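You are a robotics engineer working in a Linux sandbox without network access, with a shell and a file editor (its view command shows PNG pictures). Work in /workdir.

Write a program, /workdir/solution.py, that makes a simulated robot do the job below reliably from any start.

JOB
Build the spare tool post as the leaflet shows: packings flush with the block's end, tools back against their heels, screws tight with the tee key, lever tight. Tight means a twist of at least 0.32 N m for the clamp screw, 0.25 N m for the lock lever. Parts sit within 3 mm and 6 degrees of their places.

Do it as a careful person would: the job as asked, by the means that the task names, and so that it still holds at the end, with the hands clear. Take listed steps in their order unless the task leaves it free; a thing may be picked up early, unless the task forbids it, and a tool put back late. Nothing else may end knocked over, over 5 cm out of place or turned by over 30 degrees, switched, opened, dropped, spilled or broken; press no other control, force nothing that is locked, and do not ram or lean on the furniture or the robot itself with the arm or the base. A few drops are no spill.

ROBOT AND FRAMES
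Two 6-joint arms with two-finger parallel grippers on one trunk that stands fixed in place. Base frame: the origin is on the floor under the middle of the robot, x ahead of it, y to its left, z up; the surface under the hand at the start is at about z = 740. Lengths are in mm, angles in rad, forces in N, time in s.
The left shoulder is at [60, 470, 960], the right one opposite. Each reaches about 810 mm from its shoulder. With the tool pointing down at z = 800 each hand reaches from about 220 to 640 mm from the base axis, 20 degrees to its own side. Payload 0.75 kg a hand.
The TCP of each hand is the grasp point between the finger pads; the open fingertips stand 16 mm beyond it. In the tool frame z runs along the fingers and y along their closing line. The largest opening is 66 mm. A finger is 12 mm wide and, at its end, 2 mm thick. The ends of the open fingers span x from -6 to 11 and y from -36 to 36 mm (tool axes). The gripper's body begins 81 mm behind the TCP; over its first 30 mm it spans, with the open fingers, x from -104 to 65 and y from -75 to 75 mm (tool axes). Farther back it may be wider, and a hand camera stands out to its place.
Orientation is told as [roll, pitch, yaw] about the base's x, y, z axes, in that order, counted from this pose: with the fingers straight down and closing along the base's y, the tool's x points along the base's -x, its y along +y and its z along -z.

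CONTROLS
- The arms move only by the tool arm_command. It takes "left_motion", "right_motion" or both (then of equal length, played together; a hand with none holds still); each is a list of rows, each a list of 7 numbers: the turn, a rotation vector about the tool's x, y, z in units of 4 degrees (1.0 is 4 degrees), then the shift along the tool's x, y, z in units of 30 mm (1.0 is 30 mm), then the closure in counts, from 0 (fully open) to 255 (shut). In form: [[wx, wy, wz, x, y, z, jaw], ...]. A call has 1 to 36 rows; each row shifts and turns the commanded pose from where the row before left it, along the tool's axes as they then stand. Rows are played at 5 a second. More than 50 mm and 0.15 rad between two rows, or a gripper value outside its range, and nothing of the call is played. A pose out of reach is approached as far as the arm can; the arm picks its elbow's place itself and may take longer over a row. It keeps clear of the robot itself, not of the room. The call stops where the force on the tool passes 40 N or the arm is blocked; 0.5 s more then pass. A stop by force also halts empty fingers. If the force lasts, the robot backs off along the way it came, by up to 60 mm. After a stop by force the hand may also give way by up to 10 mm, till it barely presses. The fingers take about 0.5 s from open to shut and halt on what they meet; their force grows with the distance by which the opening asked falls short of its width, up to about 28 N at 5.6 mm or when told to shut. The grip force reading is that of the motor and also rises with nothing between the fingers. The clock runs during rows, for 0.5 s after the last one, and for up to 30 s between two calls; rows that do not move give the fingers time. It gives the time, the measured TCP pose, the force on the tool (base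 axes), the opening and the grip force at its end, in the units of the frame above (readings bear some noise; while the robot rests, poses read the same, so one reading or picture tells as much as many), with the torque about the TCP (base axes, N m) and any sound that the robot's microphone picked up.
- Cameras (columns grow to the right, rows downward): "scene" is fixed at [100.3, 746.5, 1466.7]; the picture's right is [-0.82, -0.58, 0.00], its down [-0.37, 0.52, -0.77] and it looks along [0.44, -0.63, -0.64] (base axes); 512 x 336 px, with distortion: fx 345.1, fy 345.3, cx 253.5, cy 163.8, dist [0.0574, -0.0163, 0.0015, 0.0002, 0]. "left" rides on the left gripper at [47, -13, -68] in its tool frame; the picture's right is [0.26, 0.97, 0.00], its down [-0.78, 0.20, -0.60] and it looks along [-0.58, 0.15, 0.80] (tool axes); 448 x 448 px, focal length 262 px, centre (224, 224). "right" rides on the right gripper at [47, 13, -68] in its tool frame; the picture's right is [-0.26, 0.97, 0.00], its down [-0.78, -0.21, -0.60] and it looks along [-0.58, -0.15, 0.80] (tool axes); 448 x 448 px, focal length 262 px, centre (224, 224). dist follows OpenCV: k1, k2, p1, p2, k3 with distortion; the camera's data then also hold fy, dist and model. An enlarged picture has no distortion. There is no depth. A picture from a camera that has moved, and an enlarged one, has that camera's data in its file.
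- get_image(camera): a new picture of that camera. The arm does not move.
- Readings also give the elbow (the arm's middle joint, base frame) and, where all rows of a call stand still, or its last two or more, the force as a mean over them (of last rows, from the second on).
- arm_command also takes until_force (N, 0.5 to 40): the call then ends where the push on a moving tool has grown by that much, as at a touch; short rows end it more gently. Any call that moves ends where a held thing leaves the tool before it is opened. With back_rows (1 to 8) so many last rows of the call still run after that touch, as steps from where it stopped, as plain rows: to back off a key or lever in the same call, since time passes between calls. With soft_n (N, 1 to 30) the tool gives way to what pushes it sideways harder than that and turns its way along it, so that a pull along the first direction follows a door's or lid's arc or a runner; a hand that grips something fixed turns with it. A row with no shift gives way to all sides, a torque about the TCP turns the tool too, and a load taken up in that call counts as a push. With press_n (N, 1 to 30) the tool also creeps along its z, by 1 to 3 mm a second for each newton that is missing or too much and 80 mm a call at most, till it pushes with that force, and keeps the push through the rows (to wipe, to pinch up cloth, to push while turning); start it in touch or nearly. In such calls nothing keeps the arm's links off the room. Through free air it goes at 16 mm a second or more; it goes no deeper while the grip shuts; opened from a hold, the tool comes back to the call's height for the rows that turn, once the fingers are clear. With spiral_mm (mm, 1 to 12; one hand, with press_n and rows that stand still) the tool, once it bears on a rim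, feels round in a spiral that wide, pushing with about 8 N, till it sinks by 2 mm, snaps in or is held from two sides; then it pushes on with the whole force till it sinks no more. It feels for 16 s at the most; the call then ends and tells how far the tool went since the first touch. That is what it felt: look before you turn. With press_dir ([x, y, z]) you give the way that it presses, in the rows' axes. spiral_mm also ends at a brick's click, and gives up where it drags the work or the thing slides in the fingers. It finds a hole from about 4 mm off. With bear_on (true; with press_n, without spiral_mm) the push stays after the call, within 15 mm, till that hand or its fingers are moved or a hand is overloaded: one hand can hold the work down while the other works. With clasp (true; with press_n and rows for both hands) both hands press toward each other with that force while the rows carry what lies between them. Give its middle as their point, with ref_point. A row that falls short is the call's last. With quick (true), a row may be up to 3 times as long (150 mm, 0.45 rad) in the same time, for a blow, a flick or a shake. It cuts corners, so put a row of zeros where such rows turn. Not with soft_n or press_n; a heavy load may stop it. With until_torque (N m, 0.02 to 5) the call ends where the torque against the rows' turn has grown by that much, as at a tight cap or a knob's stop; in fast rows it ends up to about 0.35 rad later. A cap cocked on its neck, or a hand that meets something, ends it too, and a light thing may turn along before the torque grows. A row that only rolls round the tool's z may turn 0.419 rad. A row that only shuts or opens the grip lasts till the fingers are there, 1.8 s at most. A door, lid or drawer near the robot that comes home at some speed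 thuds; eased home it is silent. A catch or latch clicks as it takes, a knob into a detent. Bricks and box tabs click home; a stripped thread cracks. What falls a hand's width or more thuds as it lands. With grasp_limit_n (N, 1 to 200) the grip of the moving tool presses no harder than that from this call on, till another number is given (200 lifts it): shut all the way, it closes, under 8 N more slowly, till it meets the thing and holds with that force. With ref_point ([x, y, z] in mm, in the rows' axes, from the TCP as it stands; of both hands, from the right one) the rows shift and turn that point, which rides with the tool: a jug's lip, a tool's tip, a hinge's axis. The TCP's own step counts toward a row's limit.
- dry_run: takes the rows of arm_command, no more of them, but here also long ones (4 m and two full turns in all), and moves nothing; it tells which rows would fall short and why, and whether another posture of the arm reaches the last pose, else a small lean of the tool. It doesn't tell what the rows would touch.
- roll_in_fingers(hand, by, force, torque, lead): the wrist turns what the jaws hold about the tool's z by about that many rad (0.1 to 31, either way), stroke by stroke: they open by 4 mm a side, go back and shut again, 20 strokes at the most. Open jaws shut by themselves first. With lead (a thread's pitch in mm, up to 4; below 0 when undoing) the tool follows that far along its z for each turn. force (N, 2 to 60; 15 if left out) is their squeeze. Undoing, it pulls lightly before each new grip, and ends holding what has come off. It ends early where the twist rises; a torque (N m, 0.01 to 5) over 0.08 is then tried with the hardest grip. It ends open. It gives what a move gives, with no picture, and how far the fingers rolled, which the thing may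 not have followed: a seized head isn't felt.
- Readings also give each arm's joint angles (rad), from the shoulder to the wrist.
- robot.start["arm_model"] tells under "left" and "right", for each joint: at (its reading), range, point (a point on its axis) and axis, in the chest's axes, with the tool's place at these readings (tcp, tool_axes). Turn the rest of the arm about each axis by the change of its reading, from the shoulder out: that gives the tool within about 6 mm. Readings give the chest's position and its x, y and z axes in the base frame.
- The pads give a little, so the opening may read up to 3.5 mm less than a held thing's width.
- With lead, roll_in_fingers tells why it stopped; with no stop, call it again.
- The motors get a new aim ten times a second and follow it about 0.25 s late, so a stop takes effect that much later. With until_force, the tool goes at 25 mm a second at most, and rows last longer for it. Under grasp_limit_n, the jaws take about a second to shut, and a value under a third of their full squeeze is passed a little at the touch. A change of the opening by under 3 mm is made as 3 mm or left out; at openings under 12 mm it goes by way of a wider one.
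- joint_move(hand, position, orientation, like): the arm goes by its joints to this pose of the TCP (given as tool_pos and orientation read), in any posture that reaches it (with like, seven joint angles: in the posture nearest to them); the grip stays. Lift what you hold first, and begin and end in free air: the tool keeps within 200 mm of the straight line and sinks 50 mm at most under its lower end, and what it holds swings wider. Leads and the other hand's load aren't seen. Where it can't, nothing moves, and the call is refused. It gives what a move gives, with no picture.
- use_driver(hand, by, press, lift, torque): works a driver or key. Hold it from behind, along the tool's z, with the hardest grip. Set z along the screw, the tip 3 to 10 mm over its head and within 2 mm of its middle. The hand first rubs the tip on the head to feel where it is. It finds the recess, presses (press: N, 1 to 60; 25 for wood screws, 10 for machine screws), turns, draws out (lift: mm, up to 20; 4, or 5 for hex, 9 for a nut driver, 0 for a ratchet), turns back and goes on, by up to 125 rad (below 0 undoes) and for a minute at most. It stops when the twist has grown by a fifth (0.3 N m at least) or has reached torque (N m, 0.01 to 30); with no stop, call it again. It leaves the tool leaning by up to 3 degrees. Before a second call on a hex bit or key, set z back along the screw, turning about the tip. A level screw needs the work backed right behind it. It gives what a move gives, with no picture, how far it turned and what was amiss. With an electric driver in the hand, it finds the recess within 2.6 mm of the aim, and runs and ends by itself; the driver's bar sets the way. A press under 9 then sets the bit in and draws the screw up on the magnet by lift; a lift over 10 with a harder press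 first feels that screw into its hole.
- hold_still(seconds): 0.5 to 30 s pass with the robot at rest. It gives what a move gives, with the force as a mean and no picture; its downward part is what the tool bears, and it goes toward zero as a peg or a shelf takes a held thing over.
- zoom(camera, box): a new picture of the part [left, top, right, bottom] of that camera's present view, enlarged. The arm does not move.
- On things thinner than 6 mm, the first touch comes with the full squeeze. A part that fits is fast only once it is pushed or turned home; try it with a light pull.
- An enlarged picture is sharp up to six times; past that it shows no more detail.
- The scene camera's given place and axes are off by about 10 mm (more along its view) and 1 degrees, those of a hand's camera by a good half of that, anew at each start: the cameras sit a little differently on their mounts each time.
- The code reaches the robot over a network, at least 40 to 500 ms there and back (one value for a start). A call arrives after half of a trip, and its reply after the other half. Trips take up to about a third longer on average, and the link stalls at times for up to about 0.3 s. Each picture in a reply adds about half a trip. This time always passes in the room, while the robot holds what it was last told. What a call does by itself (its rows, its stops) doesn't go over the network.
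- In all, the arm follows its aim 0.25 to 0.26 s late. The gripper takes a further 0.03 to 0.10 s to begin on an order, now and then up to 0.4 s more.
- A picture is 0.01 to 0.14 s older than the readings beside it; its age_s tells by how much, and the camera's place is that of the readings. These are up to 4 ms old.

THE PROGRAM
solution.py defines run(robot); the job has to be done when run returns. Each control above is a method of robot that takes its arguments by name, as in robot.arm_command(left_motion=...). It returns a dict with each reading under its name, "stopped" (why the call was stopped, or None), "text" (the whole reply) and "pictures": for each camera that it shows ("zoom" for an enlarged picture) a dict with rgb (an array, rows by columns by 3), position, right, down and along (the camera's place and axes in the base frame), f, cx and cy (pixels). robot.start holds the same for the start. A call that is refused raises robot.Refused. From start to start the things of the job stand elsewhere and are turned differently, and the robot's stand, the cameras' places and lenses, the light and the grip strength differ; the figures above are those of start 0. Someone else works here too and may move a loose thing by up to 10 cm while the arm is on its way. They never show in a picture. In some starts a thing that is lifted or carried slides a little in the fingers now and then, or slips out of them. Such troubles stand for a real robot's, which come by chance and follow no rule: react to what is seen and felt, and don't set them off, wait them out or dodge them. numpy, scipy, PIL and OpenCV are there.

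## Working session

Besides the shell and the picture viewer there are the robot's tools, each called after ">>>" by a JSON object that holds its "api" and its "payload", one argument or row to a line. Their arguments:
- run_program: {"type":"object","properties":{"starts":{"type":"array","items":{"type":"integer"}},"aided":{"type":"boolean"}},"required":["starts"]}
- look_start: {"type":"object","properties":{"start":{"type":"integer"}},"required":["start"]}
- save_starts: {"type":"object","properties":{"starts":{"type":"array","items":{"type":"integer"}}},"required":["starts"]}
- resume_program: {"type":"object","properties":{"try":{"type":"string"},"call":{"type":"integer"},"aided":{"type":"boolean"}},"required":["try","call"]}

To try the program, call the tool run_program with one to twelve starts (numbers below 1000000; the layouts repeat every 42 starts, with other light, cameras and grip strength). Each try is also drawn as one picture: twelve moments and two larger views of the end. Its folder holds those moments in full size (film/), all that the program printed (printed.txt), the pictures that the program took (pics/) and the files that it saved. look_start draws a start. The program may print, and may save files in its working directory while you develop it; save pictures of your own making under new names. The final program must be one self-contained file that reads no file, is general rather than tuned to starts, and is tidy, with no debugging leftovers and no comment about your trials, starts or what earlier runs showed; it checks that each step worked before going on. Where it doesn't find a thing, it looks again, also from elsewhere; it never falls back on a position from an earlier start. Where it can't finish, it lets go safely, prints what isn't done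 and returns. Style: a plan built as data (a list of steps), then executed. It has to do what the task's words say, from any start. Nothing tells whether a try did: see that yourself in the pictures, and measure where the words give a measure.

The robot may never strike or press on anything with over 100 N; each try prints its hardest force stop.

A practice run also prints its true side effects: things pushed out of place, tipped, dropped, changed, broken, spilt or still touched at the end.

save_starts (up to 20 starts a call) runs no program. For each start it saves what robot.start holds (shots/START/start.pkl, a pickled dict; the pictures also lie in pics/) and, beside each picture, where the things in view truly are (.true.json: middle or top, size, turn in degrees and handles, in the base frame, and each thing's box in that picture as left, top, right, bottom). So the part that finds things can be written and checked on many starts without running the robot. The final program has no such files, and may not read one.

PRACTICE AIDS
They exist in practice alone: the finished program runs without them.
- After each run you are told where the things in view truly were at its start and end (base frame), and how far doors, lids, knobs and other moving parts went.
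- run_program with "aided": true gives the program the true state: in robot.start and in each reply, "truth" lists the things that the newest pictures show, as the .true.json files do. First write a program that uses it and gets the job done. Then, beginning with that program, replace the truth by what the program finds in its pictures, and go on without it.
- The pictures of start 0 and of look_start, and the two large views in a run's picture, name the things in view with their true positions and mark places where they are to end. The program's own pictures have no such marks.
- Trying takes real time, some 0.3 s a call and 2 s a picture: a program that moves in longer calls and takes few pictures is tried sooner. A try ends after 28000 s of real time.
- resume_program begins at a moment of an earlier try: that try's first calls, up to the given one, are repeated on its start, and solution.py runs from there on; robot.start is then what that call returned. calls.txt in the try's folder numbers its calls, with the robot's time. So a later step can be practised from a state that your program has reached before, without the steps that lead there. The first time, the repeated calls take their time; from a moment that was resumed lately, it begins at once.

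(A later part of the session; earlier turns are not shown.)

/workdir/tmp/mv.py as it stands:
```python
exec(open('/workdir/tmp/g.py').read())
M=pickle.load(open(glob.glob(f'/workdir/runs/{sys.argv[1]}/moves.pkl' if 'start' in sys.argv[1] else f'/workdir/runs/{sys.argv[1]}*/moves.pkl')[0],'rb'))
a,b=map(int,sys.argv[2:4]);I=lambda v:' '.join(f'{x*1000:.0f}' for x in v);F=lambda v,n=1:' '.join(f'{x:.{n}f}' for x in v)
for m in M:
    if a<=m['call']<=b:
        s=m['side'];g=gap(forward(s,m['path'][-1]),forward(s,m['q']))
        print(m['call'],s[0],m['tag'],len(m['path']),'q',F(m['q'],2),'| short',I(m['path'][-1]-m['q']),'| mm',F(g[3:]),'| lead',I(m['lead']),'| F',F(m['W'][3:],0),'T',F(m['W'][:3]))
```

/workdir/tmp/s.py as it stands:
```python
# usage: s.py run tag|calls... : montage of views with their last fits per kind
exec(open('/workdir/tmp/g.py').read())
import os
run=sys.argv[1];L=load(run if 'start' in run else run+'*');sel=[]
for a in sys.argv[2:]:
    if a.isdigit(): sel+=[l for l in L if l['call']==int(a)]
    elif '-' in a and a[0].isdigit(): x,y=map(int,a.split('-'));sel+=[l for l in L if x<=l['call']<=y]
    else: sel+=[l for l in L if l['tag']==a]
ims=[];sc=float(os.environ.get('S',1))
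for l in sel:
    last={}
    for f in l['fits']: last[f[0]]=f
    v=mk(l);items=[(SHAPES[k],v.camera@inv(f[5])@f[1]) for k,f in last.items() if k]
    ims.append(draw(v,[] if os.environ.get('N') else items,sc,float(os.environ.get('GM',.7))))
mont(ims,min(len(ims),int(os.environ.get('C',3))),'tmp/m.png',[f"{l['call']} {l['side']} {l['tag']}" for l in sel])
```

View /workdir/tmp/m.png

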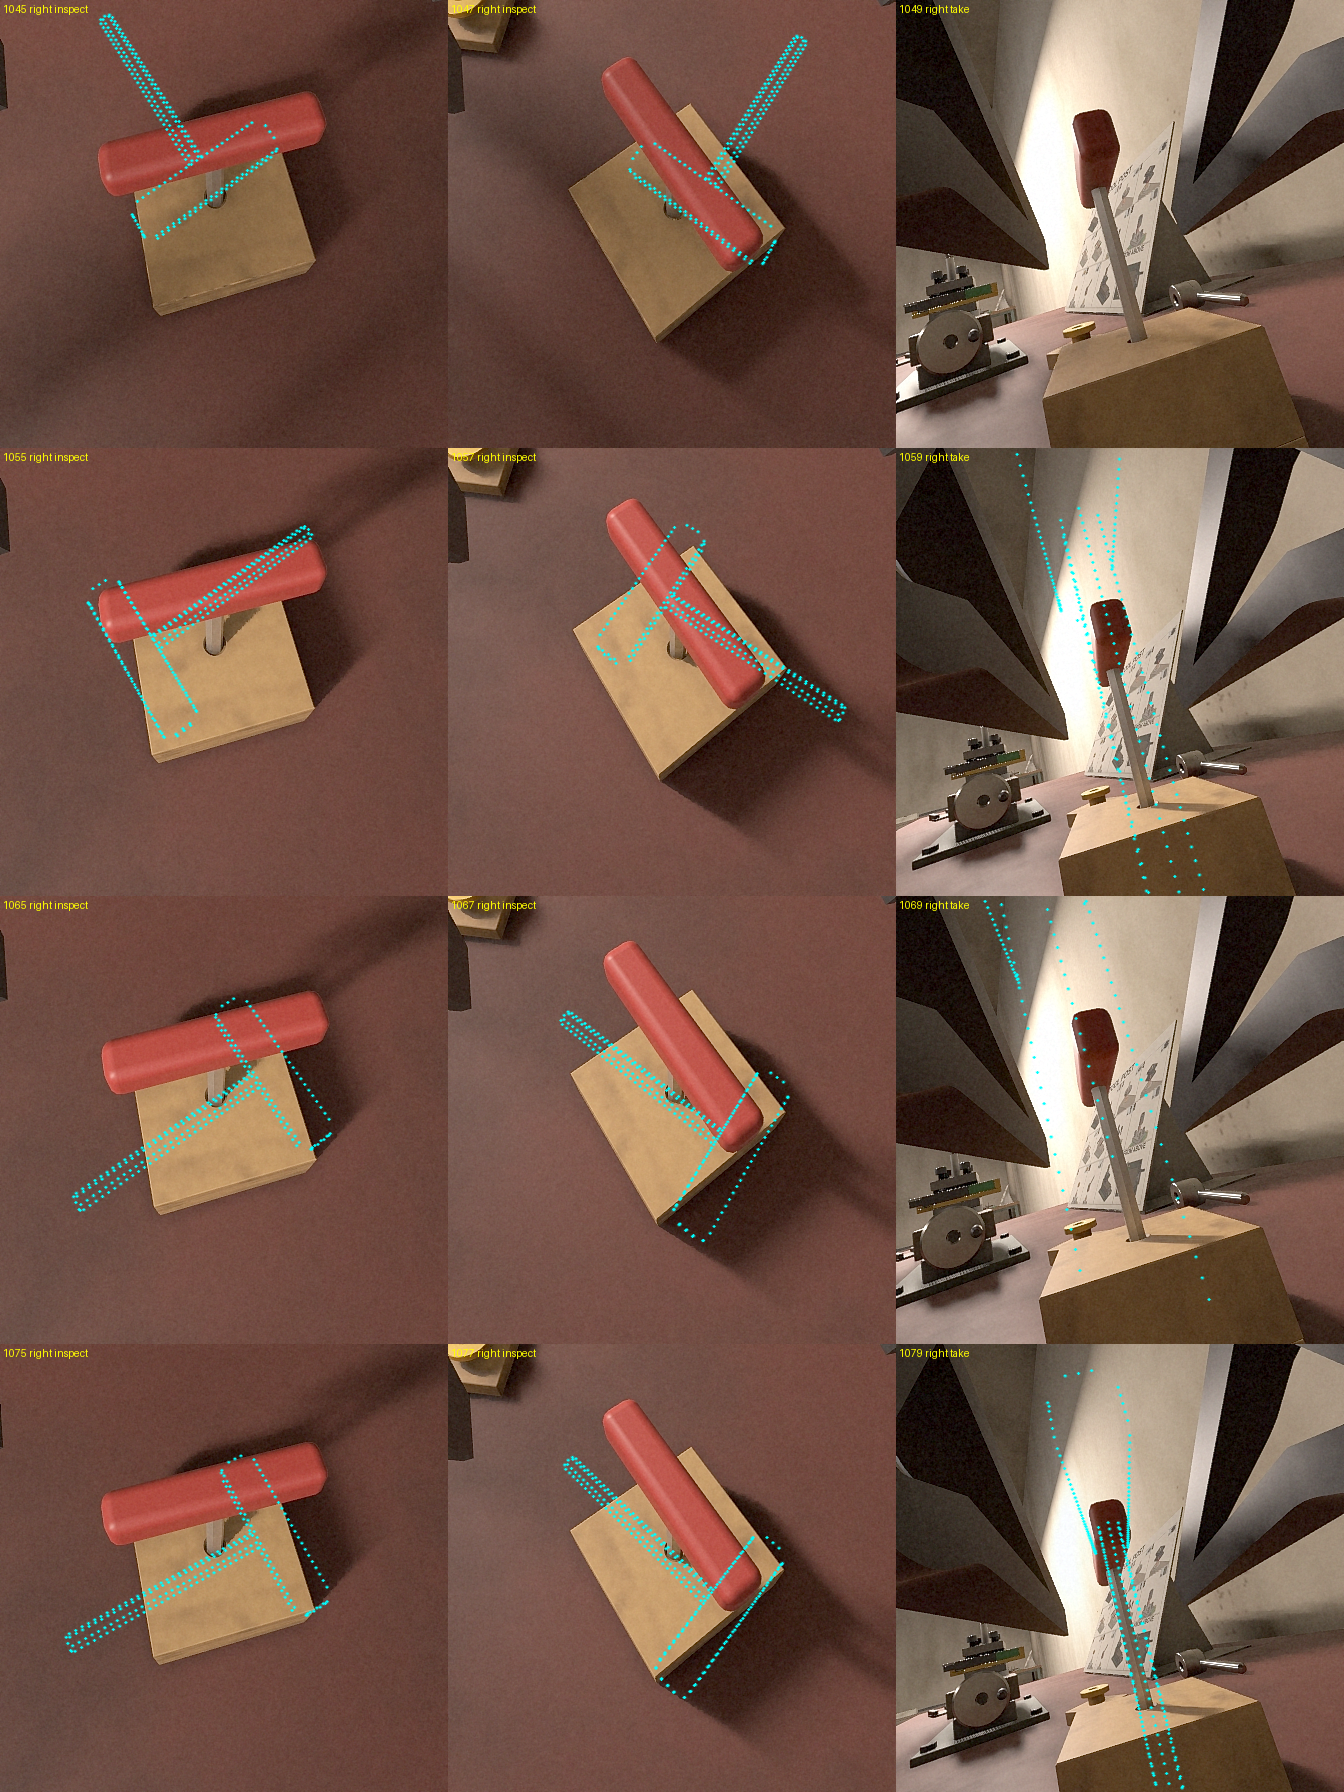

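```bash
cd /workdir && W=150 ./L 058_start7 225 420 | head -70; python tmp/mv.py 058_start7 262 300 | cut -c1-190
```

```text
/workdir/runs/058_start7
 226 565s take ring left skew 0 moved (rot [0.12 -0.48 0.27] mm [-0.35 1.43 -0.65]) opening 52.8 of 54 tilt 23 score 0.81
 233 586s set_down [310.5 -3.9 740.0 | 0.0 0.0 30.0]
 238 600s inspect ring True [311.9 -6.0 739.6 | -0.1 0.1 30.2] (rot [-0.12 0.02 0.21] mm [1.42 -2.11 -0.36])
 246 616s take ring right skew 0 moved (rot [-0.07 -0.11 -0.07] mm [0.2 -0.34 0.4]) opening 52.8 of 54 tilt 29 score 0.90
 251 628s hover ring 100.7 [-0.17 -0.17 -0.97] [0.34 -1.18 -6.59] left [-0.41 0.06 -0.9]
 252 630s entry [-0.98 0.43 -0.1] [-1.6, -0.7, -2.2]
 260 642s hover ring 51 [-0.65 0.79 1.14] [-0.69 -0.01 -0.95] left [0.08 0.59 -0.11]
 261 645s entry [0.23 -0.02 0.05] [3.7, 2.4, -1.6]
 265 655s seated (rot [0.43 -0.14 0.55] mm [1.24 0.4 0.26]) [1.2, 0.6, -2.4]
 269 660s released (rot [0.11 0.59 0.98] mm [0.51 0.2 0.86]) ([510.0, -70.0, 798.0], -89.0, 0)
 269 660s ##### put the block on
 273 670s inspect block True [402.4 138.0 740.3 | 0.0 -0.1 175.9] (rot [0.09 -0.06 -0.03] mm [-0.09 -0.68 0.36])
 285 699s !! arm_command stopped in row 8 (right hand): the force on the tool passed its limit at 40 N
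   TB follow,send Stop: the right arm was stopped: stopped in row 8 (right hand): the force on the tool passed its limit at 40 N
 287 702s !! arm_command stopped in row 8 (right hand): the arm was blocked
   TB follow,send Stop: the right arm was stopped: stopped in row 8 (right hand): the arm was blocked; the commanded pose is now
 289 705s !! arm_command stopped in row 8 (right hand): the arm was blocked
   TB follow,send Stop: the right arm was stopped: stopped in row 8 (right hand): the arm was blocked; the commanded pose is now
 291 708s !! arm_command stopped in row 7 (right hand): the arm was blocked
   TB follow,send Stop: the right arm was stopped: stopped in row 7 (right hand): the arm was blocked; the commanded pose is now
 295 716s inspect block False [403.1 138.0 741.3 | 0.2 0.0 -4.2] (rot [0. 0. 0.] mm [0. 0. 0.])
 311 744s !! arm_command stopped in row 6 (right hand): the arm was blocked
   TB follow,send Stop: the right arm was stopped: stopped in row 6 (right hand): the arm was blocked; the commanded pose is now
 313 748s !! arm_command stopped in row 11 (right hand): the arm was blocked
   TB follow,send Stop: the right arm was stopped: stopped in row 11 (right hand): the arm was blocked; the commanded pose is no
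 315 753s !! arm_command stopped in row 18 (right hand): the arm was blocked
   TB follow,send Stop: the right arm was stopped: stopped in row 18 (right hand): the arm was blocked; the commanded pose is no
 329 803s inspect block True [327.3 -92.4 738.5 | 0.6 -0.3 -148.7] (rot [0.11 1.39 -178.61] mm [-1.88 4.24 -8.42])
 342 828s take block right skew 0 moved (rot [0.52 0.04 -0.12] mm [0.43 -0.45 1.54]) opening 52.1 of 52 tilt 52 score 0.83
 351 846s hover block 96 [-0.4 -0.37 0.52] [-1.62 0.41 -3.82] left [-1.1 1.43 -0.09]
 352 849s entry [0.56 0.03 0.49] [3.9, 2.1, -7.7]
 362 865s hover block 44 [0.02 0.32 -0.27] [1.81 -0.56 -4.75] left [0.39 0.48 0.85]
 363 867s entry [-0.2 -0.88 -2.38] [5.7, 2.6, -6.1]
 367 872s seated (rot [0.08 0.45 -0.3] mm [-0.69 -0.06 1.73]) [-4.2, -1.7, -6.9]
 371 876s released (rot [-0.01 0.1 -0.22] mm [0.26 -0.26 1.22]) ([510.0, -71.0, 823.0], 90.0, 0)
 371 876s ##### put packing 1 in
 375 886s inspect packing True [455.4 254.0 751.6 | 11.0 -15.9 128.6] (rot [-5.83 7.42 1.47] mm [-1.05 -1.48 0.15])
 382 902s take packing left skew 0 moved (rot [-0.94 -0.37 0.67] mm [-0.68 -0.41 -0.79]) opening 6.1 of 7 tilt 50 score 0.80
 388 922s beside packing [-5.73 -0.18 1.63] [0.53 -9.76 -5.34]
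 396 933s beside packing [4.7 -0.01 -0.53] [-0.29 0.92 -0.19]
 403 942s beside packing [-0.12 0.43 -0.76] [-0.53 0.17 -0.67]
 411 954s inside (rot [0.12 0.19 -0.17] mm [-0.24 -0.49 0.21])
 419 969s off packing 0 [-0.15 0.16 -0.24] [-1. -0.64 0.39] (90.0, 0, [[-14.0, 21.0]])
 419 969s ##### put packing 2 in
262 r  7 q 0.69 0.74 1.37 0.28 0.54 -0.62 | short 0 1 4 1 -7 0 | mm -0.2 -0.3 -1.3 | lead -3 5 -4 3 4 -4 | F -0 0 -2 T 0.0 -0.0 -0.0
263 l gauge 28 q 1.27 0.53 1.70 -1.30 0.73 1.89 | short 0 2 -3 -4 -0 1 | mm 0.3 -0.9 0.3 | lead -2 1 -0 2 2 -2 | F -0 -1 -1 T 0.0 -0.1 0.1
267 r  6 q 0.67 0.61 1.47 0.27 0.58 -0.61 | short 1 -2 -2 7 0 -7 | mm -0.1 1.6 1.9 | lead -3 5 -4 3 4 -4 | F 4 2 -0 T -0.2 0.2 0.1
270 l inspect 20 q 0.73 0.50 1.39 0.06 1.24 -0.65 | short 1 -2 -7 -2 5 2 | mm 0.7 -0.9 2.9 | lead -2 1 -0 1 2 -1 | F -3 2 -3 T -0.1 -0.1 0.1
272 l inspect 11 q 0.73 0.47 1.43 0.06 1.22 0.55 | short 1 -1 -3 -0 5 3 | mm -0.2 -0.1 1.2 | lead -2 1 -2 0 3 -1 | F 0 0 -1 T -0.0 0.0 0.0
274 l take 12 q 0.14 -0.17 1.90 0.06 1.41 -0.03 | short 1 -2 1 -2 2 4 | mm -0.8 0.3 0.0 | lead -2 1 -3 0 4 -0 | F 3 -1 1 T -0.0 0.0 -0.0
275 r take 32 q 0.89 0.92 1.34 1.65 0.50 -2.07 | short 3 1 -1 -9 -4 15 | mm -1.5 0.6 -1.4 | lead -3 5 -4 3 4 -4 | F -0 0 -1 T -0.1 -0.1 -0.1
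278 r take 5 q 0.92 1.04 1.15 1.55 0.46 -1.93 | short 3 -0 3 8 -2 -5 | mm -1.9 0.6 -0.7 | lead -3 5 -4 3 4 -4 | F -3 -3 0 T -0.1 -0.1 -0.1
279 r take 1 q 0.92 1.04 1.15 1.55 0.47 -1.94 | short 1 -0 1 -8 -1 14 | mm -0.5 -0.3 -0.8 | lead -2 5 -3 5 4 -5 | F -0 1 -2 T -0.1 -0.1 -0.2
280 r take 1 q 0.92 1.04 1.15 1.54 0.46 -1.92 | short 2 -0 1 4 -1 -3 | mm -1.2 0.9 0.2 | lead -2 5 -3 3 4 -2 | F -4 -4 1 T -0.0 -0.0 -0.0
281 r take 1 q 0.92 1.04 1.14 1.53 0.47 -1.90 | short -0 0 5 8 0 -14 | mm -0.5 -0.8 -1.5 | lead -2 5 -3 4 3 -2 | F -4 -4 1 T -0.0 0.1 0.0
282 r take 1 q 0.92 1.04 1.14 1.53 0.47 -1.90 | short 0 1 0 6 1 -7 | mm -0.4 0.1 -0.5 | lead -2 5 -3 6 3 -3 | F -1 0 -1 T 0.0 0.0 -0.1
283 r take 1 q 0.93 1.07 1.11 1.54 0.46 -1.91 | short 1 1 -3 -5 -0 4 | mm -0.5 0.8 0.0 | lead -2 5 -3 8 4 -5 | F -1 -2 0 T 0.0 0.1 0.2
285 r take 6 q 0.93 1.04 1.13 1.41 0.46 -1.79 | short 1 -76 17 -3 -3 29 | mm 4.6 6.1 44.7 | lead -1 6 -4 7 4 -4 | F 1 -1 0 T -0.1 0.1 0.2
287 r  7 q 0.91 0.99 1.25 1.59 0.49 -1.98 | short -16 -75 87 51 4 -69 | mm 2.3 -12.9 20.4 | lead -1 6 -4 7 4 -4 | F -4 -6 2 T -0.1 0.1 0.1
289 r  5 q 0.89 0.98 1.30 1.64 0.51 -2.05 | short -3 -57 39 -4 -19 -8 | mm 3.8 -3.5 21.1 | lead -1 6 -4 7 4 -4 | F -5 -8 2 T 0.2 -0.0 0.1
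291 r  4 q 0.89 0.97 1.31 1.65 0.50 -2.07 | short -1 -49 25 -7 -10 19 | mm 2.9 -0.4 21.7 | lead -1 6 -4 7 4 -4 | F -4 -6 1 T 0.2 -0.1 -0.0
292 l inspect 12 q 0.73 0.50 1.38 0.06 1.26 -0.66 | short 3 -2 2 -4 0 5 | mm -0.8 -0.2 0.4 | lead -1 0 -2 0 4 1 | F -0 1 -1 T -0.1 -0.0 0.0
294 l inspect 11 q 0.73 0.47 1.43 0.06 1.23 0.55 | short 2 0 -6 -1 4 1 | mm 0.0 -1.2 1.4 | lead -1 -0 -2 0 4 2 | F -0 1 -1 T 0.0 0.1 0.0
296 l  9 q 0.37 -0.16 2.09 0.06 1.21 -0.05 | short 1 -5 -1 0 8 0 | mm -1.6 0.2 1.7 | lead -1 -0 -3 -0 5 3 | F 3 -1 -1 T -0.1 -0.1 0.0
298 l  6 q 0.22 0.30 1.49 0.06 1.35 -0.04 | short 3 3 -4 -2 -3 0 | mm 1.5 -1.4 0.1 | lead -0 -1 -4 -0 7 3 | F -5 2 -3 T 0.0 -0.2 -0.0
300 l  5 q 0.24 0.62 1.00 0.06 1.34 -0.04 | short -2 7 -6 2 3 -3 | mm 1.0 0.9 -1.6 | lead 1 -1 -5 -0 7 3 | F -9 2 -3 T -0.0 -0.2 0.0
```

```bash
cd /workdir && for s in 0 1 2 10 11; do W=140 ./L 058_start$s | awk '/put the block on/{f=1} /put packing 1/{f=0} f' | head -24; echo; done; head -3 runs/058_start7/calls.txt | cut -c1-300
```

```text
 164 408s ##### put the block on
 168 422s inspect block True [524.2 234.3 739.8 | 0.6 -0.2 -179.9] (rot [-0.54 0.32 -0.07] mm [-0.19 -0.61 -0.36])
 177 442s take block left skew 0 moved (rot [0.34 -0.37 -0.11] mm [-1.16 -0.55 0.66]) opening 55.9 of 56 tilt 60 score 0.79
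 187 467s hover block 96 [-0.1 0.58 -0.56] [-1.57 -0.87 -6.54] left [-0.28 -0.49 -0.77]
 188 469s entry [-0.46 0.1 -0.51] [1.2, -0.2, -8.0]
 196 483s hover block 44 [-0.13 0.04 -0.08] [-1.66 1. -4.65] left [-0.34 -0.03 0.04]
 197 486s entry [-1.1 1.09 -7.86] [1.0, -1.1, -4.5]
 205 497s hover block 44 [-0.45 0.27 -0.44] [0.45 -0.35 0.18] left [0.45 -0.35 0.18]
 206 500s entry [-1.33 1.06 -9.39] [2.2, -3.7, -7.7]
 218 520s hover block 44 [-0.12 0.52 0.01] [-0.46 -1.39 -0.8] left [-0.85 1.03 -3.58]
 219 523s entry [-1.78 1.85 -10.37] [5.1, -7.6, -8.8]
 226 533s hover block 44 [-0.33 -0.56 -0.37] [0.15 -0.36 0.32] left [0.15 -0.36 0.32]
 227 536s entry [-0.47 1.44 -9.24] [5.1, -8.5, -9.4]
 234 546s hover block 44 [0.4 -0.02 0.19] [0.15 -0.17 0.94] left [0.15 -0.17 0.94]
 235 550s entry [-3.07 1.89 -17.83] [2.6, -3.2, -8.6]
   TB put_on_stud,thread_on Trouble: the block does not go on
 237 553s !! arm_command stopped in row 5 (left hand): the arm was blocked
   TB follow,send Stop: the left arm was stopped: stopped in row 5 (left hand): the arm was blocked; the commanded pose is now t
 238 555s !! arm_command stopped in row 4 (left hand): the arm was blocked
   TB follow,send Stop: the left arm was stopped: stopped in row 4 (left hand): the arm was blocked; the commanded pose is now t
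 239 556s !! arm_command stopped in row 4 (left hand): the arm was blocked
   TB follow,send Stop: the left arm was stopped: stopped in row 4 (left hand): the arm was blocked; the commanded pose is now t
   TB travel,follow Trouble: the right arm does not get where it is sent
 245 576s !! arm_command stopped in row 6 (left hand): the force on the tool passed its limit at 40 N

 145 320s ##### put the block on
 150 333s inspect block True [360.1 145.1 740.6 | 0.0 0.4 -65.9] (rot [-0.12 0.54 -179.78] mm [0.7 0.1 -0.33])
 159 350s take block left skew 0 moved (rot [-0.22 -0.36 0.1] mm [1.2 0.04 0.3]) opening 52.0 of 52 tilt 53 score 0.79
 166 366s hover block 96 [-0.07 -0.19 0.09] [-0.91 -1.18 -6.97] left [-0.19 0.09 -0.39]
 167 368s entry [-1.04 0.91 -1.49] [1.9, -1.7, -7.5]
 176 381s hover block 44 [0.17 -0.12 -0.38] [-0.85 -0.6 -2.27] left [-0.49 0.16 -0.66]
 177 383s entry [-0.4 -0.41 0.22] [2.1, -1.9, -7.7]
 181 388s seated (rot [0.18 0.61 0.26] mm [0.53 0.76 1.13]) [7.9, -6.2, -9.0]
 185 393s released (rot [0.35 0.2 0.19] mm [0.38 0.67 0.89]) ([510.0, -20.0, 823.0], 90.0, 0)

 138 335s ##### put the block on
 142 344s inspect block True [311.8 160.9 739.9 | 0.0 -0.3 144.5] (rot [0.2 0.31 -0.4] mm [-0.24 0.41 -0.36])
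 150 364s take block left skew 0 moved (rot [-0.21 -0.3 0.09] mm [-0.45 0.66 0.01]) opening 51.9 of 52 tilt 60 score 0.68
 159 386s hover block 96 [-0.74 0.07 0.23] [0.89 0.69 -1.46] left [0.04 -0.93 1.08]
 160 388s entry [-0.35 0.99 -0.27] [2.3, -1.5, -7.4]
 169 403s hover block 44 [-0.14 0.17 -0.67] [-1.67 1.29 -2.25] left [0.84 -0.1 -0.57]
 170 405s entry [-0.64 2.66 -7.55] [3.7, 1.3, -0.8]
 182 424s hover block 44 [-2.38 -0.32 0.4] [-0.63 -1.33 -1.8] left [-0.32 0.04 -0.39]
 183 427s entry [-0.68 0.49 1.22] [-3.1, -0.1, -7.4]
 186 429s seated (rot [0.18 0.26 -0.53] mm [1.51 -0.59 0.92]) [4.2, 0.5, -4.8]
 190 435s released (rot [-0.21 0.14 -0.49] mm [1.39 -0.48 0.47]) ([460.0, 79.0, 823.0], -91.0, 0)

 199 436s ##### put the block on
 203 444s inspect block True [467.6 229.6 738.8 | -0.6 0.5 -65.3] (rot [0.9 -0.57 178.77] mm [-0.08 -0.48 -0.56])
 215 469s take block left skew 0 moved (rot [0.05 -0.72 0.54] mm [-0.58 0.54 0.22]) opening 55.9 of 56 tilt 53 score 0.67
 227 500s hover block 96 [0.82 0.99 -0.2] [-1.03 -0.31 -11.56] left [0.23 -0.08 -0.08]
 228 503s entry [-0.04 -0.29 -0.75] [-1.7, 2.7, -8.2]
 234 512s hover block 44 [-0.08 0.14 0.25] [-0.42 -0.54 -3.7] left [0.15 0.06 -0.04]
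 235 514s entry [-0.11 -0.96 1.62] [-1.8, 4.0, -8.2]
 239 519s seated (rot [0.06 0.98 0.14] mm [0.88 0.13 1.34]) [-1.0, 2.3, -7.0]
 243 524s released (rot [0.1 0.02 -0.27] mm [0.1 0.01 1.13]) ([460.0, 29.0, 823.0], 90.0, 0)

 198 440s ##### put the block on
 202 450s inspect block True [452.0 165.1 740.1 | 0.3 -0.5 92.0] (rot [0.38 0.52 -0.69] mm [-0.51 -0.66 0.31])
 210 465s take block left skew 0 moved (rot [-0.68 -0.08 0.03] mm [0.09 -0.43 0.56]) opening 51.9 of 52 tilt 37 score 0.80
 222 493s hover block 96 [-0.47 -0.05 -0.09] [0.99 0.23 -5.86] left [-0.84 -0.42 -0.2]
 223 496s entry [0.32 -0.25 0.96] [2.4, -1.7, -7.0]
 228 504s hover block 44 [0.34 -0.36 0.66] [1.69 -0.62 0.26] left [0.09 0.52 -0.95]
 229 506s entry [1.02 -1.04 1.13] [0.3, -0.8, -8.5]
 233 511s seated (rot [0.28 0.09 0.49] mm [-0.82 0.42 1.74]) [-0.6, 2.8, -7.2]
 237 516s released (rot [-0.07 0.02 0.6] mm [-0.39 0.58 1.17]) ([410.0, 30.0, 823.0], 91.0, 0)

1 2.2 s joint_move
2 2.4 s get_image
3 5.8 s arm_command
```

```bash
cd /workdir && for s in 1 11; do W=175 ./L 058_start$s | awk '/put packing 1/{f=1} /run screw 1/{f=0} f' | grep -v "inspect\|beside" | cut -c1-170| head -42; echo; done
```

```text
 185 393s ##### put packing 1 in
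 197 419s take packing left skew 0 moved (rot [0.35 0.04 -0.12] mm [-0.5 0.2 0.39]) opening 11.4 of 12 tilt 30 score 0.76
 209 443s inside (rot [1.18 -0.35 0.09] mm [0.18 -1. -0.39])
 219 468s off packing 0 [-0.42 0.21 0.07] [0.79 -0.13 0.21] (90.0, 0, [[-12.0, 21.0]])
 219 468s ##### put packing 2 in
 232 495s take packing left skew 0 moved (rot [1.02 0.43 0.22] mm [0.2 0.94 0.03]) opening 11.0 of 12 tilt 2 score 0.85
 238 507s set_down [348.8 95.7 740.0 | 0.0 0.0 -90.0]
 257 552s take packing right skew 0 moved (rot [0.17 0.87 0.25] mm [-0.42 2.42 0.13]) opening 11.0 of 12 tilt 36 score 0.81
 267 574s inside (rot [-0.22 -0.53 -0.04] mm [-0.4 -0.87 -1.11])
 277 593s off packing 1 [-0.24 -0.24 0.42] [20.84 0.32 0.47] (90.0, 0, [[-12.0, 21.0], [-8.0, -21.0]])
 291 622s off packing 1 [-0.86 0.09 0.22] [-0.06 -0.18 0.34] (90.0, 0, [[-12.0, 21.0], [14.0, -21.0]])
 291 622s ##### put tool 1 in
 304 647s take tool left skew 0 moved (rot [-0.73 -1.22 0.14] mm [1.76 1.99 0.4]) opening 11.4 of 12 tilt 38 score 0.85
 326 684s inside (rot [0.09 1.08 2.41] mm [-2.23 0.54 -0.88])
 337 702s off tool 0 [-0.49 -0.17 -1.42] [1.74 -0.51 0.25] (89.0, 0, [[-12.4, 20.8], [13.4, -20.8], [5.6, 21.1]])
   TB set_right,shift,best Trouble: no hand can get at the tool
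 345 725s off tool 0 [-2.05 -0.04 -1.25] [1.6 -0.33 0.35] (89.0, 0, [[-12.4, 20.8], [13.4, -20.8], [5.6, 21.1]])
   TB set_right,shift,best Trouble: no hand can get at the tool
 353 746s off tool 0 [-2.46 -0.09 -1.23] [1.68 -0.36 0.42] (89.0, 0, [[-12.4, 20.8], [13.4, -20.8], [5.6, 21.1]])
   TB set_right,shift,best Trouble: no hand can get at the tool
 361 768s off tool 0 [-2.58 -0.09 -1.23] [1.62 -0.39 0.4] (89.0, 0, [[-12.4, 20.8], [13.4, -20.8], [5.6, 21.1]])
   TB set_right,shift,best Trouble: no hand can get at the tool
 365 780s real 851 cpu 94

 237 516s ##### put packing 1 in
 250 544s take packing left skew 0 moved (rot [0.67 0.64 0.28] mm [-0.35 -1.15 -0.19]) opening 11.2 of 12 tilt 23 score 0.79
 268 578s inside (rot [0.27 0.52 0.15] mm [0.1 1.16 -0.66])
 277 597s off packing 0 [0.04 0.28 0.13] [0.78 0.18 0.23] (91.0, 0, [[-11.6, 21.2]])
 277 597s ##### put packing 2 in
 289 622s take packing left skew 0 moved (rot [0.16 0.79 0.25] mm [-0.39 -0.64 -0.78]) opening 5.9 of 7 tilt 30 score 0.79
 295 637s set_down [421.6 375.0 740.0 | 0.0 0.0 30.0]
 306 666s take packing left skew 0 moved (rot [-0.59 0.11 -0.05] mm [-0.23 1.13 0.67]) opening 10.9 of 12 tilt 15 score 0.93
 325 703s inside (rot [-0.42 1.06 -7.85] mm [-3.41 -7.75 2.85])
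 338 717s inside (rot [0.19 0.43 1.34] mm [1.68 1.26 0.19])
 350 744s off packing 1 [0.03 0.09 -0.03] [19.56 0.69 0.49] (94.0, 0, [[-12.6, 20.9], [-6.5, -21.6]])
 365 773s off packing 1 [0.19 0.67 -0.13] [0.06 1.69 0.56] (94.0, 0, [[-11.6, 20.9], [13.6, -21.0]])
 365 773s ##### put tool 1 in
 382 808s take tool left skew 0 moved (rot [1.39 0.09 0.08] mm [2.22 1.34 -1.19]) opening 11.2 of 12 tilt 24 score 0.81
 397 828s inside (rot [1.42 0.66 1.22] mm [-0.88 10.79 -5.57])
 405 837s inside (rot [0.14 -1.87 -2.62] mm [-0.86 -4. 3.01])
 420 857s !! arm_command stopped in row 9 (left hand): the force on the tool passed its limit at 40 N
   TB follow,send Stop: the left arm was stopped: stopped in row 9 (left hand): the force on the tool passed its limit at 40 N (
 449 921s take tool left skew 0 moved (rot [-0.3 -0.21 -0.05] mm [-0.43 -0.38 -0.11]) opening 11.2 of 12 tilt 23 score 0.82
 469 954s inside (rot [0.12 -0.3 -0.16] mm [0.62 1.12 0.35])
 480 971s off tool 0 [-0.7 -0.25 -0.19] [-1.4 0.77 0.4] (93.0, 0, [[-13.9, 20.8], [13.9, -21.8], [3.1, 21.9]])
 480 971s ##### put tool 2 in
 501 1008s take tool left skew 0 moved (rot [-0.81 -0.26 -0.17] mm [-0.41 -0.97 -0.93]) opening 11.4 of 12 tilt 22 score 0.82
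 537 1067s inside (rot [-0.98 5.1 -2.77] mm [1.03 -12.81 7.49])
 555 1089s inside (rot [-0.55 14.4 -2.23] mm [-2.02 -12.14 3.31])
   TB put_in_slot,slide_in Trouble: the tool does not go into its slot
 587 1160s take tool left skew 0 moved (rot [0.09 -1.19 -0.1] mm [1.02 3.97 0.08]) opening 11.2 of 12 tilt 30 score 0.85
 608 1196s inside (rot [1.03 0.04 -0.54] mm [1.36 1.68 1.93])
 620 1222s off tool 1 [0.06 -0.71 0.99] [11.22 -0.49 0.12] (88.0, 0, [[-13.8, 21.5], [12.8, -21.6], [3.2, 22.1], [-11.3, -21.4]])
 634 1248s off tool 1 [-1.15 -0.09 0.83] [-1.63 0.34 0.27] (88.0, 0, [[-13.8, 21.5], [16.8, -21.4], [3.2, 22.1], [-0.2, -22.0]])
```

```bash
cd /workdir && for s in 7 10; do W=175 ./L 058_start$s | awk '/put packing 1/{f=1} /look at the socket/{f=0} f' | grep  " off \|#####\|TB\|inside\|!!" | cut -c1-150| head -52; echo; done
```

```text
 371 876s ##### put packing 1 in
 411 954s inside (rot [0.12 0.19 -0.17] mm [-0.24 -0.49 0.21])
 419 969s off packing 0 [-0.15 0.16 -0.24] [-1. -0.64 0.39] (90.0, 0, [[-14.0, 21.0]])
 419 969s ##### put packing 2 in
 486 1114s inside (rot [-0.33 0.43 -0.84] mm [-0.6 -1.13 -1.1])
 494 1132s off packing 1 [-0.12 -0.08 1.23] [19.68 0.62 0.42] (90.0, 0, [[-14.0, 21.0], [-7.0, -21.0]])
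 509 1163s off packing 1 [-0.84 0.11 1.49] [-0.17 0.2 -0.14] (90.0, 0, [[-14.0, 21.0], [13.0, -21.0]])
 509 1163s ##### put tool 1 in
 567 1285s inside (rot [1.14 0.34 -0.38] mm [-0.93 0.71 -0.09])
 580 1313s off tool 0 [-0.86 -0.35 0.92] [2.74 0.41 0.44] (90.0, 0, [[-13.0, 21.0], [13.0, -21.0], [5.0, 22.0]])
 599 1354s off tool 0 [-0.95 -0.19 -0.32] [0.8 0.43 0.47] (90.0, 0, [[-14.0, 21.0], [13.0, -21.0], [3.0, 22.0]])
 599 1354s ##### put tool 2 in
 663 1486s inside (rot [0.93 -0.69 0.23] mm [0.32 -0.6 0.17])
 672 1504s off tool 1 [-0.45 -0.39 -0.3] [7.65 -0.33 0.25] (90.0, 0, [[-14.0, 21.0], [13.0, -21.0], [3.0, 22.0], [-9.0, -21.0]])
 684 1528s off tool 1 [0.49 0.05 -2.06] [-0.04 0.32 -0.1] (90.0, 0, [[-14.0, 21.0], [14.0, -21.0], [3.0, 22.0], [-2.0, -21.0]])
 684 1528s ##### run screw 1 down
 817 1836s ##### run screw 2 down
 939 2134s ##### run screw 3 down
1207 2759s ##### run screw 4 down
1336 3068s ##### check packing 1
1341 3080s off packing 0 [-0.52 -0.08 1.56] [-2.38 -0.49 0.47] (89.0, 0, [[-15.4, 20.7], [14.4, -21.8], [2.6, 21.0], [-1.6, -21.0]])
   TB set_right,shift,best Trouble: no hand can get at the packing
1349 3105s off packing 0 [-0.63 -0.14 1.62] [-2.35 -0.47 0.52] (89.0, 0, [[-15.4, 20.7], [14.4, -21.8], [2.6, 21.0], [-1.6, -21.0]])
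   TB set_right,shift,best Trouble: no hand can get at the packing
1357 3130s off packing 0 [-0.63 -0.03 1.56] [-2.41 -0.51 0.47] (89.0, 0, [[-15.4, 20.7], [14.4, -21.8], [2.6, 21.0], [-1.6, -21.0]])
   TB set_right,shift,best Trouble: no hand can get at the packing
1365 3156s off packing 0 [-0.69 -0.15 1.63] [-2.39 -0.45 0.58] (89.0, 0, [[-15.4, 20.7], [14.4, -21.8], [2.6, 21.0], [-1.6, -21.0]])
   TB set_right,shift,best Trouble: no hand can get at the packing

 243 524s ##### put packing 1 in
 266 570s inside (rot [-0.13 -0.37 1.29] mm [1.05 0.17 0.88])
 275 593s off packing 0 [0.07 0.3 -0.38] [2.44 0.02 0.28] (89.0, 0, [[-10.4, 21.8]])
 288 621s off packing 0 [-0.61 0.37 -0.35] [0.01 -0.12 0.18] (89.0, 0, [[-12.4, 21.8]])
 288 621s ##### put packing 2 in
 341 729s inside (rot [0. -0.54 -0.18] mm [1.27 0.21 0.17])
 350 750s off packing 1 [0.09 -0.15 -0.65] [19.18 0.35 0.29] (90.0, 0, [[-12.0, 22.0], [-6.0, -21.0]])
 364 779s off packing 1 [0.48 0.09 1.2] [-0.19 0.51 0.05] (90.0, 0, [[-12.0, 21.0], [13.0, -22.0]])
 364 779s ##### put tool 1 in
 393 838s inside (rot [-0.45 0.73 1.08] mm [0.05 1.06 -0.36])
 403 855s off tool 0 [-0.86 -0.39 -1.04] [0.68 -0.66 0.62] (90.0, 0, [[-12.0, 21.0], [13.0, -22.0], [5.0, 20.0]])
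 403 855s ##### put tool 2 in
 437 925s inside (rot [-1.44 0.85 1.62] mm [1.24 1.7 -1.5])
 449 951s off tool 1 [-0.67 -0.54 -0.42] [9.05 0.24 0.12] (90.0, 0, [[-12.0, 21.0], [13.0, -22.0], [5.0, 20.0], [-11.0, -22.0]])
 462 978s off tool 1 [-1.17 0.02 -1.69] [-0.69 0.86 0.27] (90.0, 0, [[-12.0, 21.0], [14.0, -22.0], [5.0, 20.0], [-3.0, -23.0]])
 462 978s ##### run screw 1 down
 586 1288s ##### run screw 2 down
 705 1578s ##### run screw 3 down
 862 1952s !! arm_command stopped in row 8 (left hand): the held thing left the tool
 871 1981s ##### run screw 4 down
 976 2247s !! arm_command stopped in row 7 (right hand): the held thing left the tool
 984 2268s !! arm_command stopped in row 6 (right hand): the held thing left the tool
 990 2279s ##### check packing 1
 994 2287s off packing 0 [-0.32 0.16 0.42] [0.96 0.08 0.34] (87.0, 0, [[-12.1, 21.4], [13.1, -21.3], [4.9, 21.3], [-2.9, -21.2]])
 994 2287s ##### check packing 2
 997 2290s off packing 1 [0.46 0.09 1.66] [-0.77 0.42 0.24] (87.0, 0, [[-12.1, 21.4], [13.1, -21.3], [4.9, 21.3], [-2.9, -21.2]])
 997 2290s ##### check tool 1
1000 2292s off tool 0 [-1.45 -0.36 -0.3] [1.24 -0.48 0.5] (87.0, 0, [[-12.1, 21.4], [13.1, -21.3], [4.9, 21.3], [-2.9, -21.2]])
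1016 2326s off tool 0 [-1. -0.13 -0.16] [2.41 -0.89 0.38] (87.0, 0, [[-12.1, 21.4], [13.1, -21.3], [5.9, 21.3], [-2.9, -21.2]])
1029 2345s off tool 0 [-0.58 -0.09 -1.16] [-0.27 -1.32 1.34] (87.0, 0, [[-13.1, 21.3], [13.1, -21.3], [3.8, 22.2], [-2.9, -21.2]])
1029 2345s ##### check tool 2
1034 2358s off tool 1 [-1.11 -0.41 -1.1] [-0.05 0.02 0.21] (87.0, 0, [[-13.1, 21.3], [13.1, -21.3], [3.8, 22.2], [-2.9, -21.2]])
```

```bash
cd /workdir && A=1 W=200 ./L 058_start11 495 612 | cut -c1-200; python tmp/mv.py 058_start11 500 540 | grep " r " | cut -c1-190 | head -5;  python tmp/mv.py 058_start11 500 540 | grep " l " | cut -c1-190
```

```text
/workdir/runs/058_start11
 501 1008s take tool left skew 0 moved (rot [-0.81 -0.26 -0.17] mm [-0.41 -0.97 -0.93]) opening 11.4 of 12 tilt 22 score 0.82
 507 1029s gauge [[('slide', 0.79, 152), ('block', 0.65, 310), ('block', 0.78, 95), ('tool', 0.85, 290)], [('slide', 0.82, 111), ('block', 0.65, 310), ('block', 0.71, 223), ('tool', 0.85, 290)]]
 507 1029s beside tool [0.58 2.13 -0.3] [-12.44 12.09 -15.89]
 515 1039s gauge [[('slide', 0.78, 114), ('block', 0.61, 433), ('block', 0.6, 150), ('tool', 0.72, 234)], [('slide', 0.79, 142), ('block', 0.61, 433), ('block', 0.77, 278), ('tool', 0.72, 234)]]
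 515 1039s beside tool [1.36 0.67 -0.18] [-3.08 -2.37 0.7]
 522 1048s gauge [[('slide', 0.8, 119), ('block', 0.62, 444), ('block', 0.73, 155), ('tool', 0.78, 230)], [('slide', 0.79, 150), ('block', 0.62, 444), ('block', 0.75, 283), ('tool', 0.78, 230)]]
 522 1048s beside tool [-0.25 0.29 0.36] [-0.23 1.39 -2.79]
 529 1056s gauge [[('slide', 0.78, 114), ('block', 0.64, 404), ('block', 0.66, 143), ('tool', 0.75, 223)], [('slide', 0.77, 152), ('block', 0.64, 404), ('block', 0.78, 255), ('tool', 0.75, 223)]]
 529 1056s beside tool [0.18 -0.18 -0.98] [-1.43 -3.13 1.46]
 537 1067s gauge [[('slide', 0.79, 244), ('block', 0.63, 437), ('block', 0.72, 151), ('tool', 0.42, 255), ('tool', 0.77, 239)], [('slide', 0.84, 131), ('block', 0.63, 437), ('block', 0.73, 292), ('too
 537 1067s inside (rot [-0.98 5.1 -2.77] mm [1.03 -12.81 7.49])
 545 1077s gauge [[('slide', 0.74, 160), ('block', 0.65, 431), ('block', 0.74, 151), ('tool', 0.81, 248)], [('slide', 0.75, 161), ('block', 0.65, 431), ('block', 0.77, 285), ('tool', 0.81, 248)]]
 545 1077s beside tool [1.28 -1.21 0.04] [-1.11 2.82 -0.38]
 552 1086s gauge [[('slide', 0.72, 221), ('block', 0.66, 474), ('block', 0.75, 153), ('tool', 0.76, 250)], [('slide', 0.77, 157), ('block', 0.66, 474), ('block', 0.78, 326), ('tool', 0.76, 250)]]
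 552 1086s beside tool [0.58 -0.23 -0.21] [-0.15 -0.29 -0.15]
 555 1089s gauge [[('slide', 0.75, 221), ('block', 0.66, 463), ('block', 0.76, 149), ('tool', 0.35, 233), ('tool', 0.48, 298), ('tool', 0.28, 262), ('tool', 0.72, 255)], [('slide', 0.86, 140), ('block
 555 1089s inside (rot [-0.55 14.4 -2.23] mm [-2.02 -12.14 3.31])
   TB put_in_slot,slide_in Trouble: the tool does not go into its slot
 570 1129s inspect tool True [419.5 459.4 737.1 | 0.1 -0.4 -115.3] (rot [-0.01 0.26 4.46] mm [-1.73 -0.19 -1.13])
 587 1160s take tool left skew 0 moved (rot [0.09 -1.19 -0.1] mm [1.02 3.97 0.08]) opening 11.2 of 12 tilt 30 score 0.85
 591 1172s gauge [[('slide', 0.8, 67), ('block', 0.6, 410), ('block', 0.73, 189), ('tool', 0.78, 261)], [('slide', 0.7, 161), ('block', 0.6, 410), ('block', 0.78, 220), ('tool', 0.78, 261)]]
 591 1172s beside tool [0.73 0.79 -1.35] [1.74 4.76 -11.8]
 599 1182s gauge [[('slide', 0.83, 53), ('block', 0.74, 576), ('block', 0.75, 239), ('tool', 0.66, 271)], [('slide', 0.7, 154), ('block', 0.74, 576), ('block', 0.79, 339), ('tool', 0.66, 271)]]
 599 1182s beside tool [0.49 0.78 -0.13] [0.39 -2.21 1.16]
 608 1196s gauge [[('slide', 0.72, 41), ('block', 0.73, 503), ('block', 0.69, 182), ('tool', 0.68, 189)], [('slide', 0.74, 148), ('block', 0.73, 503), ('block', 0.8, 320), ('tool', 0.68, 189)]]
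 608 1196s inside (rot [1.03 0.04 -0.54] mm [1.36 1.68 1.93])
502 r  14 q 0.16 -0.17 1.89 0.03 1.41 0.10 | short -1 3 0 -2 -4 -1 | mm 1.1 -0.6 -1.0 | lead -1 5 -2 1 1 -7 | F 3 1 1 T -0.1 0.0 0.0
505 r gauge 17 q 0.55 -0.05 2.39 1.71 0.48 -1.99 | short -1 2 8 25 7 -27 | mm -1.5 -0.2 -1.4 | lead -2 6 -2 1 -0 -7 | F -1 -0 -1 T -0.1 -0.0 -0.1
501 l take 6 q -0.25 0.45 1.92 0.19 1.14 0.26 | short -0 -1 6 4 1 3 | mm -1.8 -1.0 -0.1 | lead -4 -2 12 -28 -6 24 | F -0 -1 -1 T 0.1 -0.0 -0.0
504 l  42 q 1.12 0.80 1.09 -0.38 1.13 -1.75 | short -1 24 -17 35 13 -24 | mm -5.2 -0.8 -11.0 | lead -4 -2 12 -28 -6 24 | F -1 2 -2 T -0.0 0.1 -0.0
508 l  3 q 1.12 0.74 1.20 -0.39 1.07 -1.72 | short -1 29 -19 35 17 -27 | mm -5.0 -0.4 -12.6 | lead -4 1 12 -28 -6 24 | F -4 7 -1 T 0.1 0.1 0.1
509 l  1 q 1.12 0.75 1.20 -0.39 1.05 -1.72 | short 0 15 -4 25 9 -15 | mm -4.8 0.8 -8.7 | lead -4 4 9 -25 -3 21 | F -0 0 -1 T -0.1 0.1 0.0
510 l  1 q 1.12 0.75 1.21 -0.38 1.05 -1.72 | short 0 12 -7 23 6 -15 | mm -3.7 -0.6 -6.1 | lead -4 7 9 -22 -1 18 | F -3 4 -2 T -0.1 0.1 0.1
511 l  1 q 1.12 0.76 1.20 -0.38 1.06 -1.73 | short -0 5 -0 20 1 -10 | mm -3.5 -0.3 -3.7 | lead -4 10 9 -19 1 15 | F 3 -7 -2 T 0.1 0.1 0.1
512 l  1 q 1.12 0.76 1.20 -0.38 1.06 -1.72 | short -0 4 -3 24 3 -18 | mm -3.6 -1.1 -2.7 | lead -4 11 9 -16 1 12 | F 5 -8 -1 T 0.2 0.2 0.1
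513 l  1 q 1.12 0.76 1.21 -0.37 1.05 -1.73 | short 0 2 -9 14 8 -6 | mm -1.6 -1.4 0.6 | lead -4 12 9 -13 2 9 | F 3 -6 -3 T -0.1 0.1 -0.0
516 l  1 q 1.13 0.76 1.20 -0.39 1.08 -1.73 | short -1 6 -9 17 2 -7 | mm -1.4 -1.7 -1.7 | lead -4 13 9 -10 4 8 | F 4 -9 -1 T 0.2 0.2 0.1
517 l  1 q 1.13 0.76 1.19 -0.38 1.09 -1.73 | short 0 10 -11 13 4 -6 | mm -1.4 -1.7 -2.9 | lead -4 15 7 -7 4 6 | F -3 6 -3 T -0.2 -0.0 -0.1
518 l  1 q 1.13 0.78 1.18 -0.38 1.09 -1.74 | short 1 -4 -1 10 2 -5 | mm -1.7 -1.1 1.9 | lead -4 17 5 -4 5 4 | F 1 -2 -2 T -0.0 0.1 0.1
519 l  1 q 1.13 0.78 1.17 -0.37 1.10 -1.74 | short 0 -0 -4 9 3 -4 | mm -1.1 -1.1 0.8 | lead -4 16 4 -2 6 3 | F 3 -7 -2 T 0.2 0.1 0.1
520 l  1 q 1.13 0.78 1.16 -0.37 1.11 -1.74 | short 0 1 5 3 -6 -2 | mm -1.1 0.3 -2.3 | lead -4 16 3 0 7 2 | F 4 -8 -1 T 0.2 0.1 0.1
523 l  1 q 1.13 0.78 1.18 -0.38 1.09 -1.73 | short -0 0 -12 8 5 -3 | mm 0.0 -2.5 2.8 | lead -4 16 4 1 5 2 | F -2 5 -5 T -0.2 -0.1 -0.1
524 l  1 q 1.13 0.78 1.18 -0.37 1.10 -1.73 | short 0 0 -3 2 1 1 | mm -0.1 -0.7 0.5 | lead -4 16 2 3 6 1 | F 4 -8 -3 T 0.0 0.1 0.0
525 l  1 q 1.13 0.77 1.19 -0.37 1.08 -1.72 | short 0 1 -12 1 8 -7 | mm 0.9 -1.8 3.0 | lead -4 16 1 4 7 1 | F 6 -11 -3 T 0.2 0.2 0.2
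526 l  1 q 1.12 0.77 1.19 -0.37 1.09 -1.73 | short 1 0 -11 0 8 2 | mm 0.6 -1.6 3.0 | lead -4 16 1 4 9 -1 | F 3 -6 -4 T -0.0 0.1 0.0
527 l  1 q 1.12 0.77 1.18 -0.36 1.09 -1.74 | short 3 1 -2 -5 -1 6 | mm -0.2 -1.2 0.6 | lead -4 16 -2 4 11 -0 | F -1 0 -4 T -0.2 0.1 -0.1
530 l  1 q 1.13 0.77 1.18 -0.38 1.09 -1.74 | short 1 1 -2 3 -2 1 | mm -0.6 -1.1 -0.3 | lead -4 16 -2 3 11 1 | F 2 -6 -2 T -0.1 0.0 -0.0
531 l  1 q 1.13 0.77 1.18 -0.37 1.09 -1.75 | short -0 1 -4 -0 4 2 | mm 0.3 -0.1 0.7 | lead -4 16 -2 3 10 1 | F 4 -10 -2 T 0.1 0.1 0.1
532 l  1 q 1.13 0.77 1.18 -0.38 1.09 -1.74 | short 1 -0 4 5 -2 -4 | mm -1.7 -0.1 -1.2 | lead -4 16 -2 3 11 2 | F 3 -7 -2 T 0.1 0.0 0.1
533 l  1 q 1.13 0.77 1.18 -0.36 1.10 -1.75 | short 1 1 0 -6 -5 5 | mm 0.6 -1.0 -0.3 | lead -4 16 -2 5 11 1 | F 1 -7 -3 T 0.2 0.2 0.1
534 l  1 q 1.13 0.77 1.17 -0.37 1.10 -1.75 | short 2 -0 3 1 -4 1 | mm -1.2 -0.7 -0.8 | lead -4 16 -2 3 9 2 | F -3 6 -4 T -0.2 0.1 -0.1
535 l  6 q 1.12 0.71 1.27 -0.39 1.04 -1.74 | short -5 14 7 9 14 3 | mm -1.5 6.9 -10.1 | lead -4 16 -2 3 8 3 | F 3 -8 -1 T -0.1 -0.1 -0.2
538 l  2 q 1.17 0.76 1.23 -0.51 1.06 -1.60 | short -1 3 1 9 1 -5 | mm -1.3 0.8 -2.8 | lead -4 16 -2 3 8 3 | F -2 3 -2 T -0.2 0.1 -0.1
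539 l  1 q 1.17 0.76 1.23 -0.51 1.06 -1.60 | short 0 3 -2 3 2 1 | mm -0.7 -0.1 -1.2 | lead -4 17 -1 6 8 1 | F 0 -4 -2 T 0.2 0.2 0.1
540 l  1 q 1.16 0.76 1.23 -0.50 1.06 -1.60 | short 2 1 -2 2 1 2 | mm -1.1 -0.8 -0.0 | lead -4 17 -1 6 9 1 | F 1 -1 -2 T 0.0 0.1 0.1
```

```bash
cd /workdir && C=4 S=0.9 python tmp/s.py 058_start11 503-540
```

```text
(no output)
```

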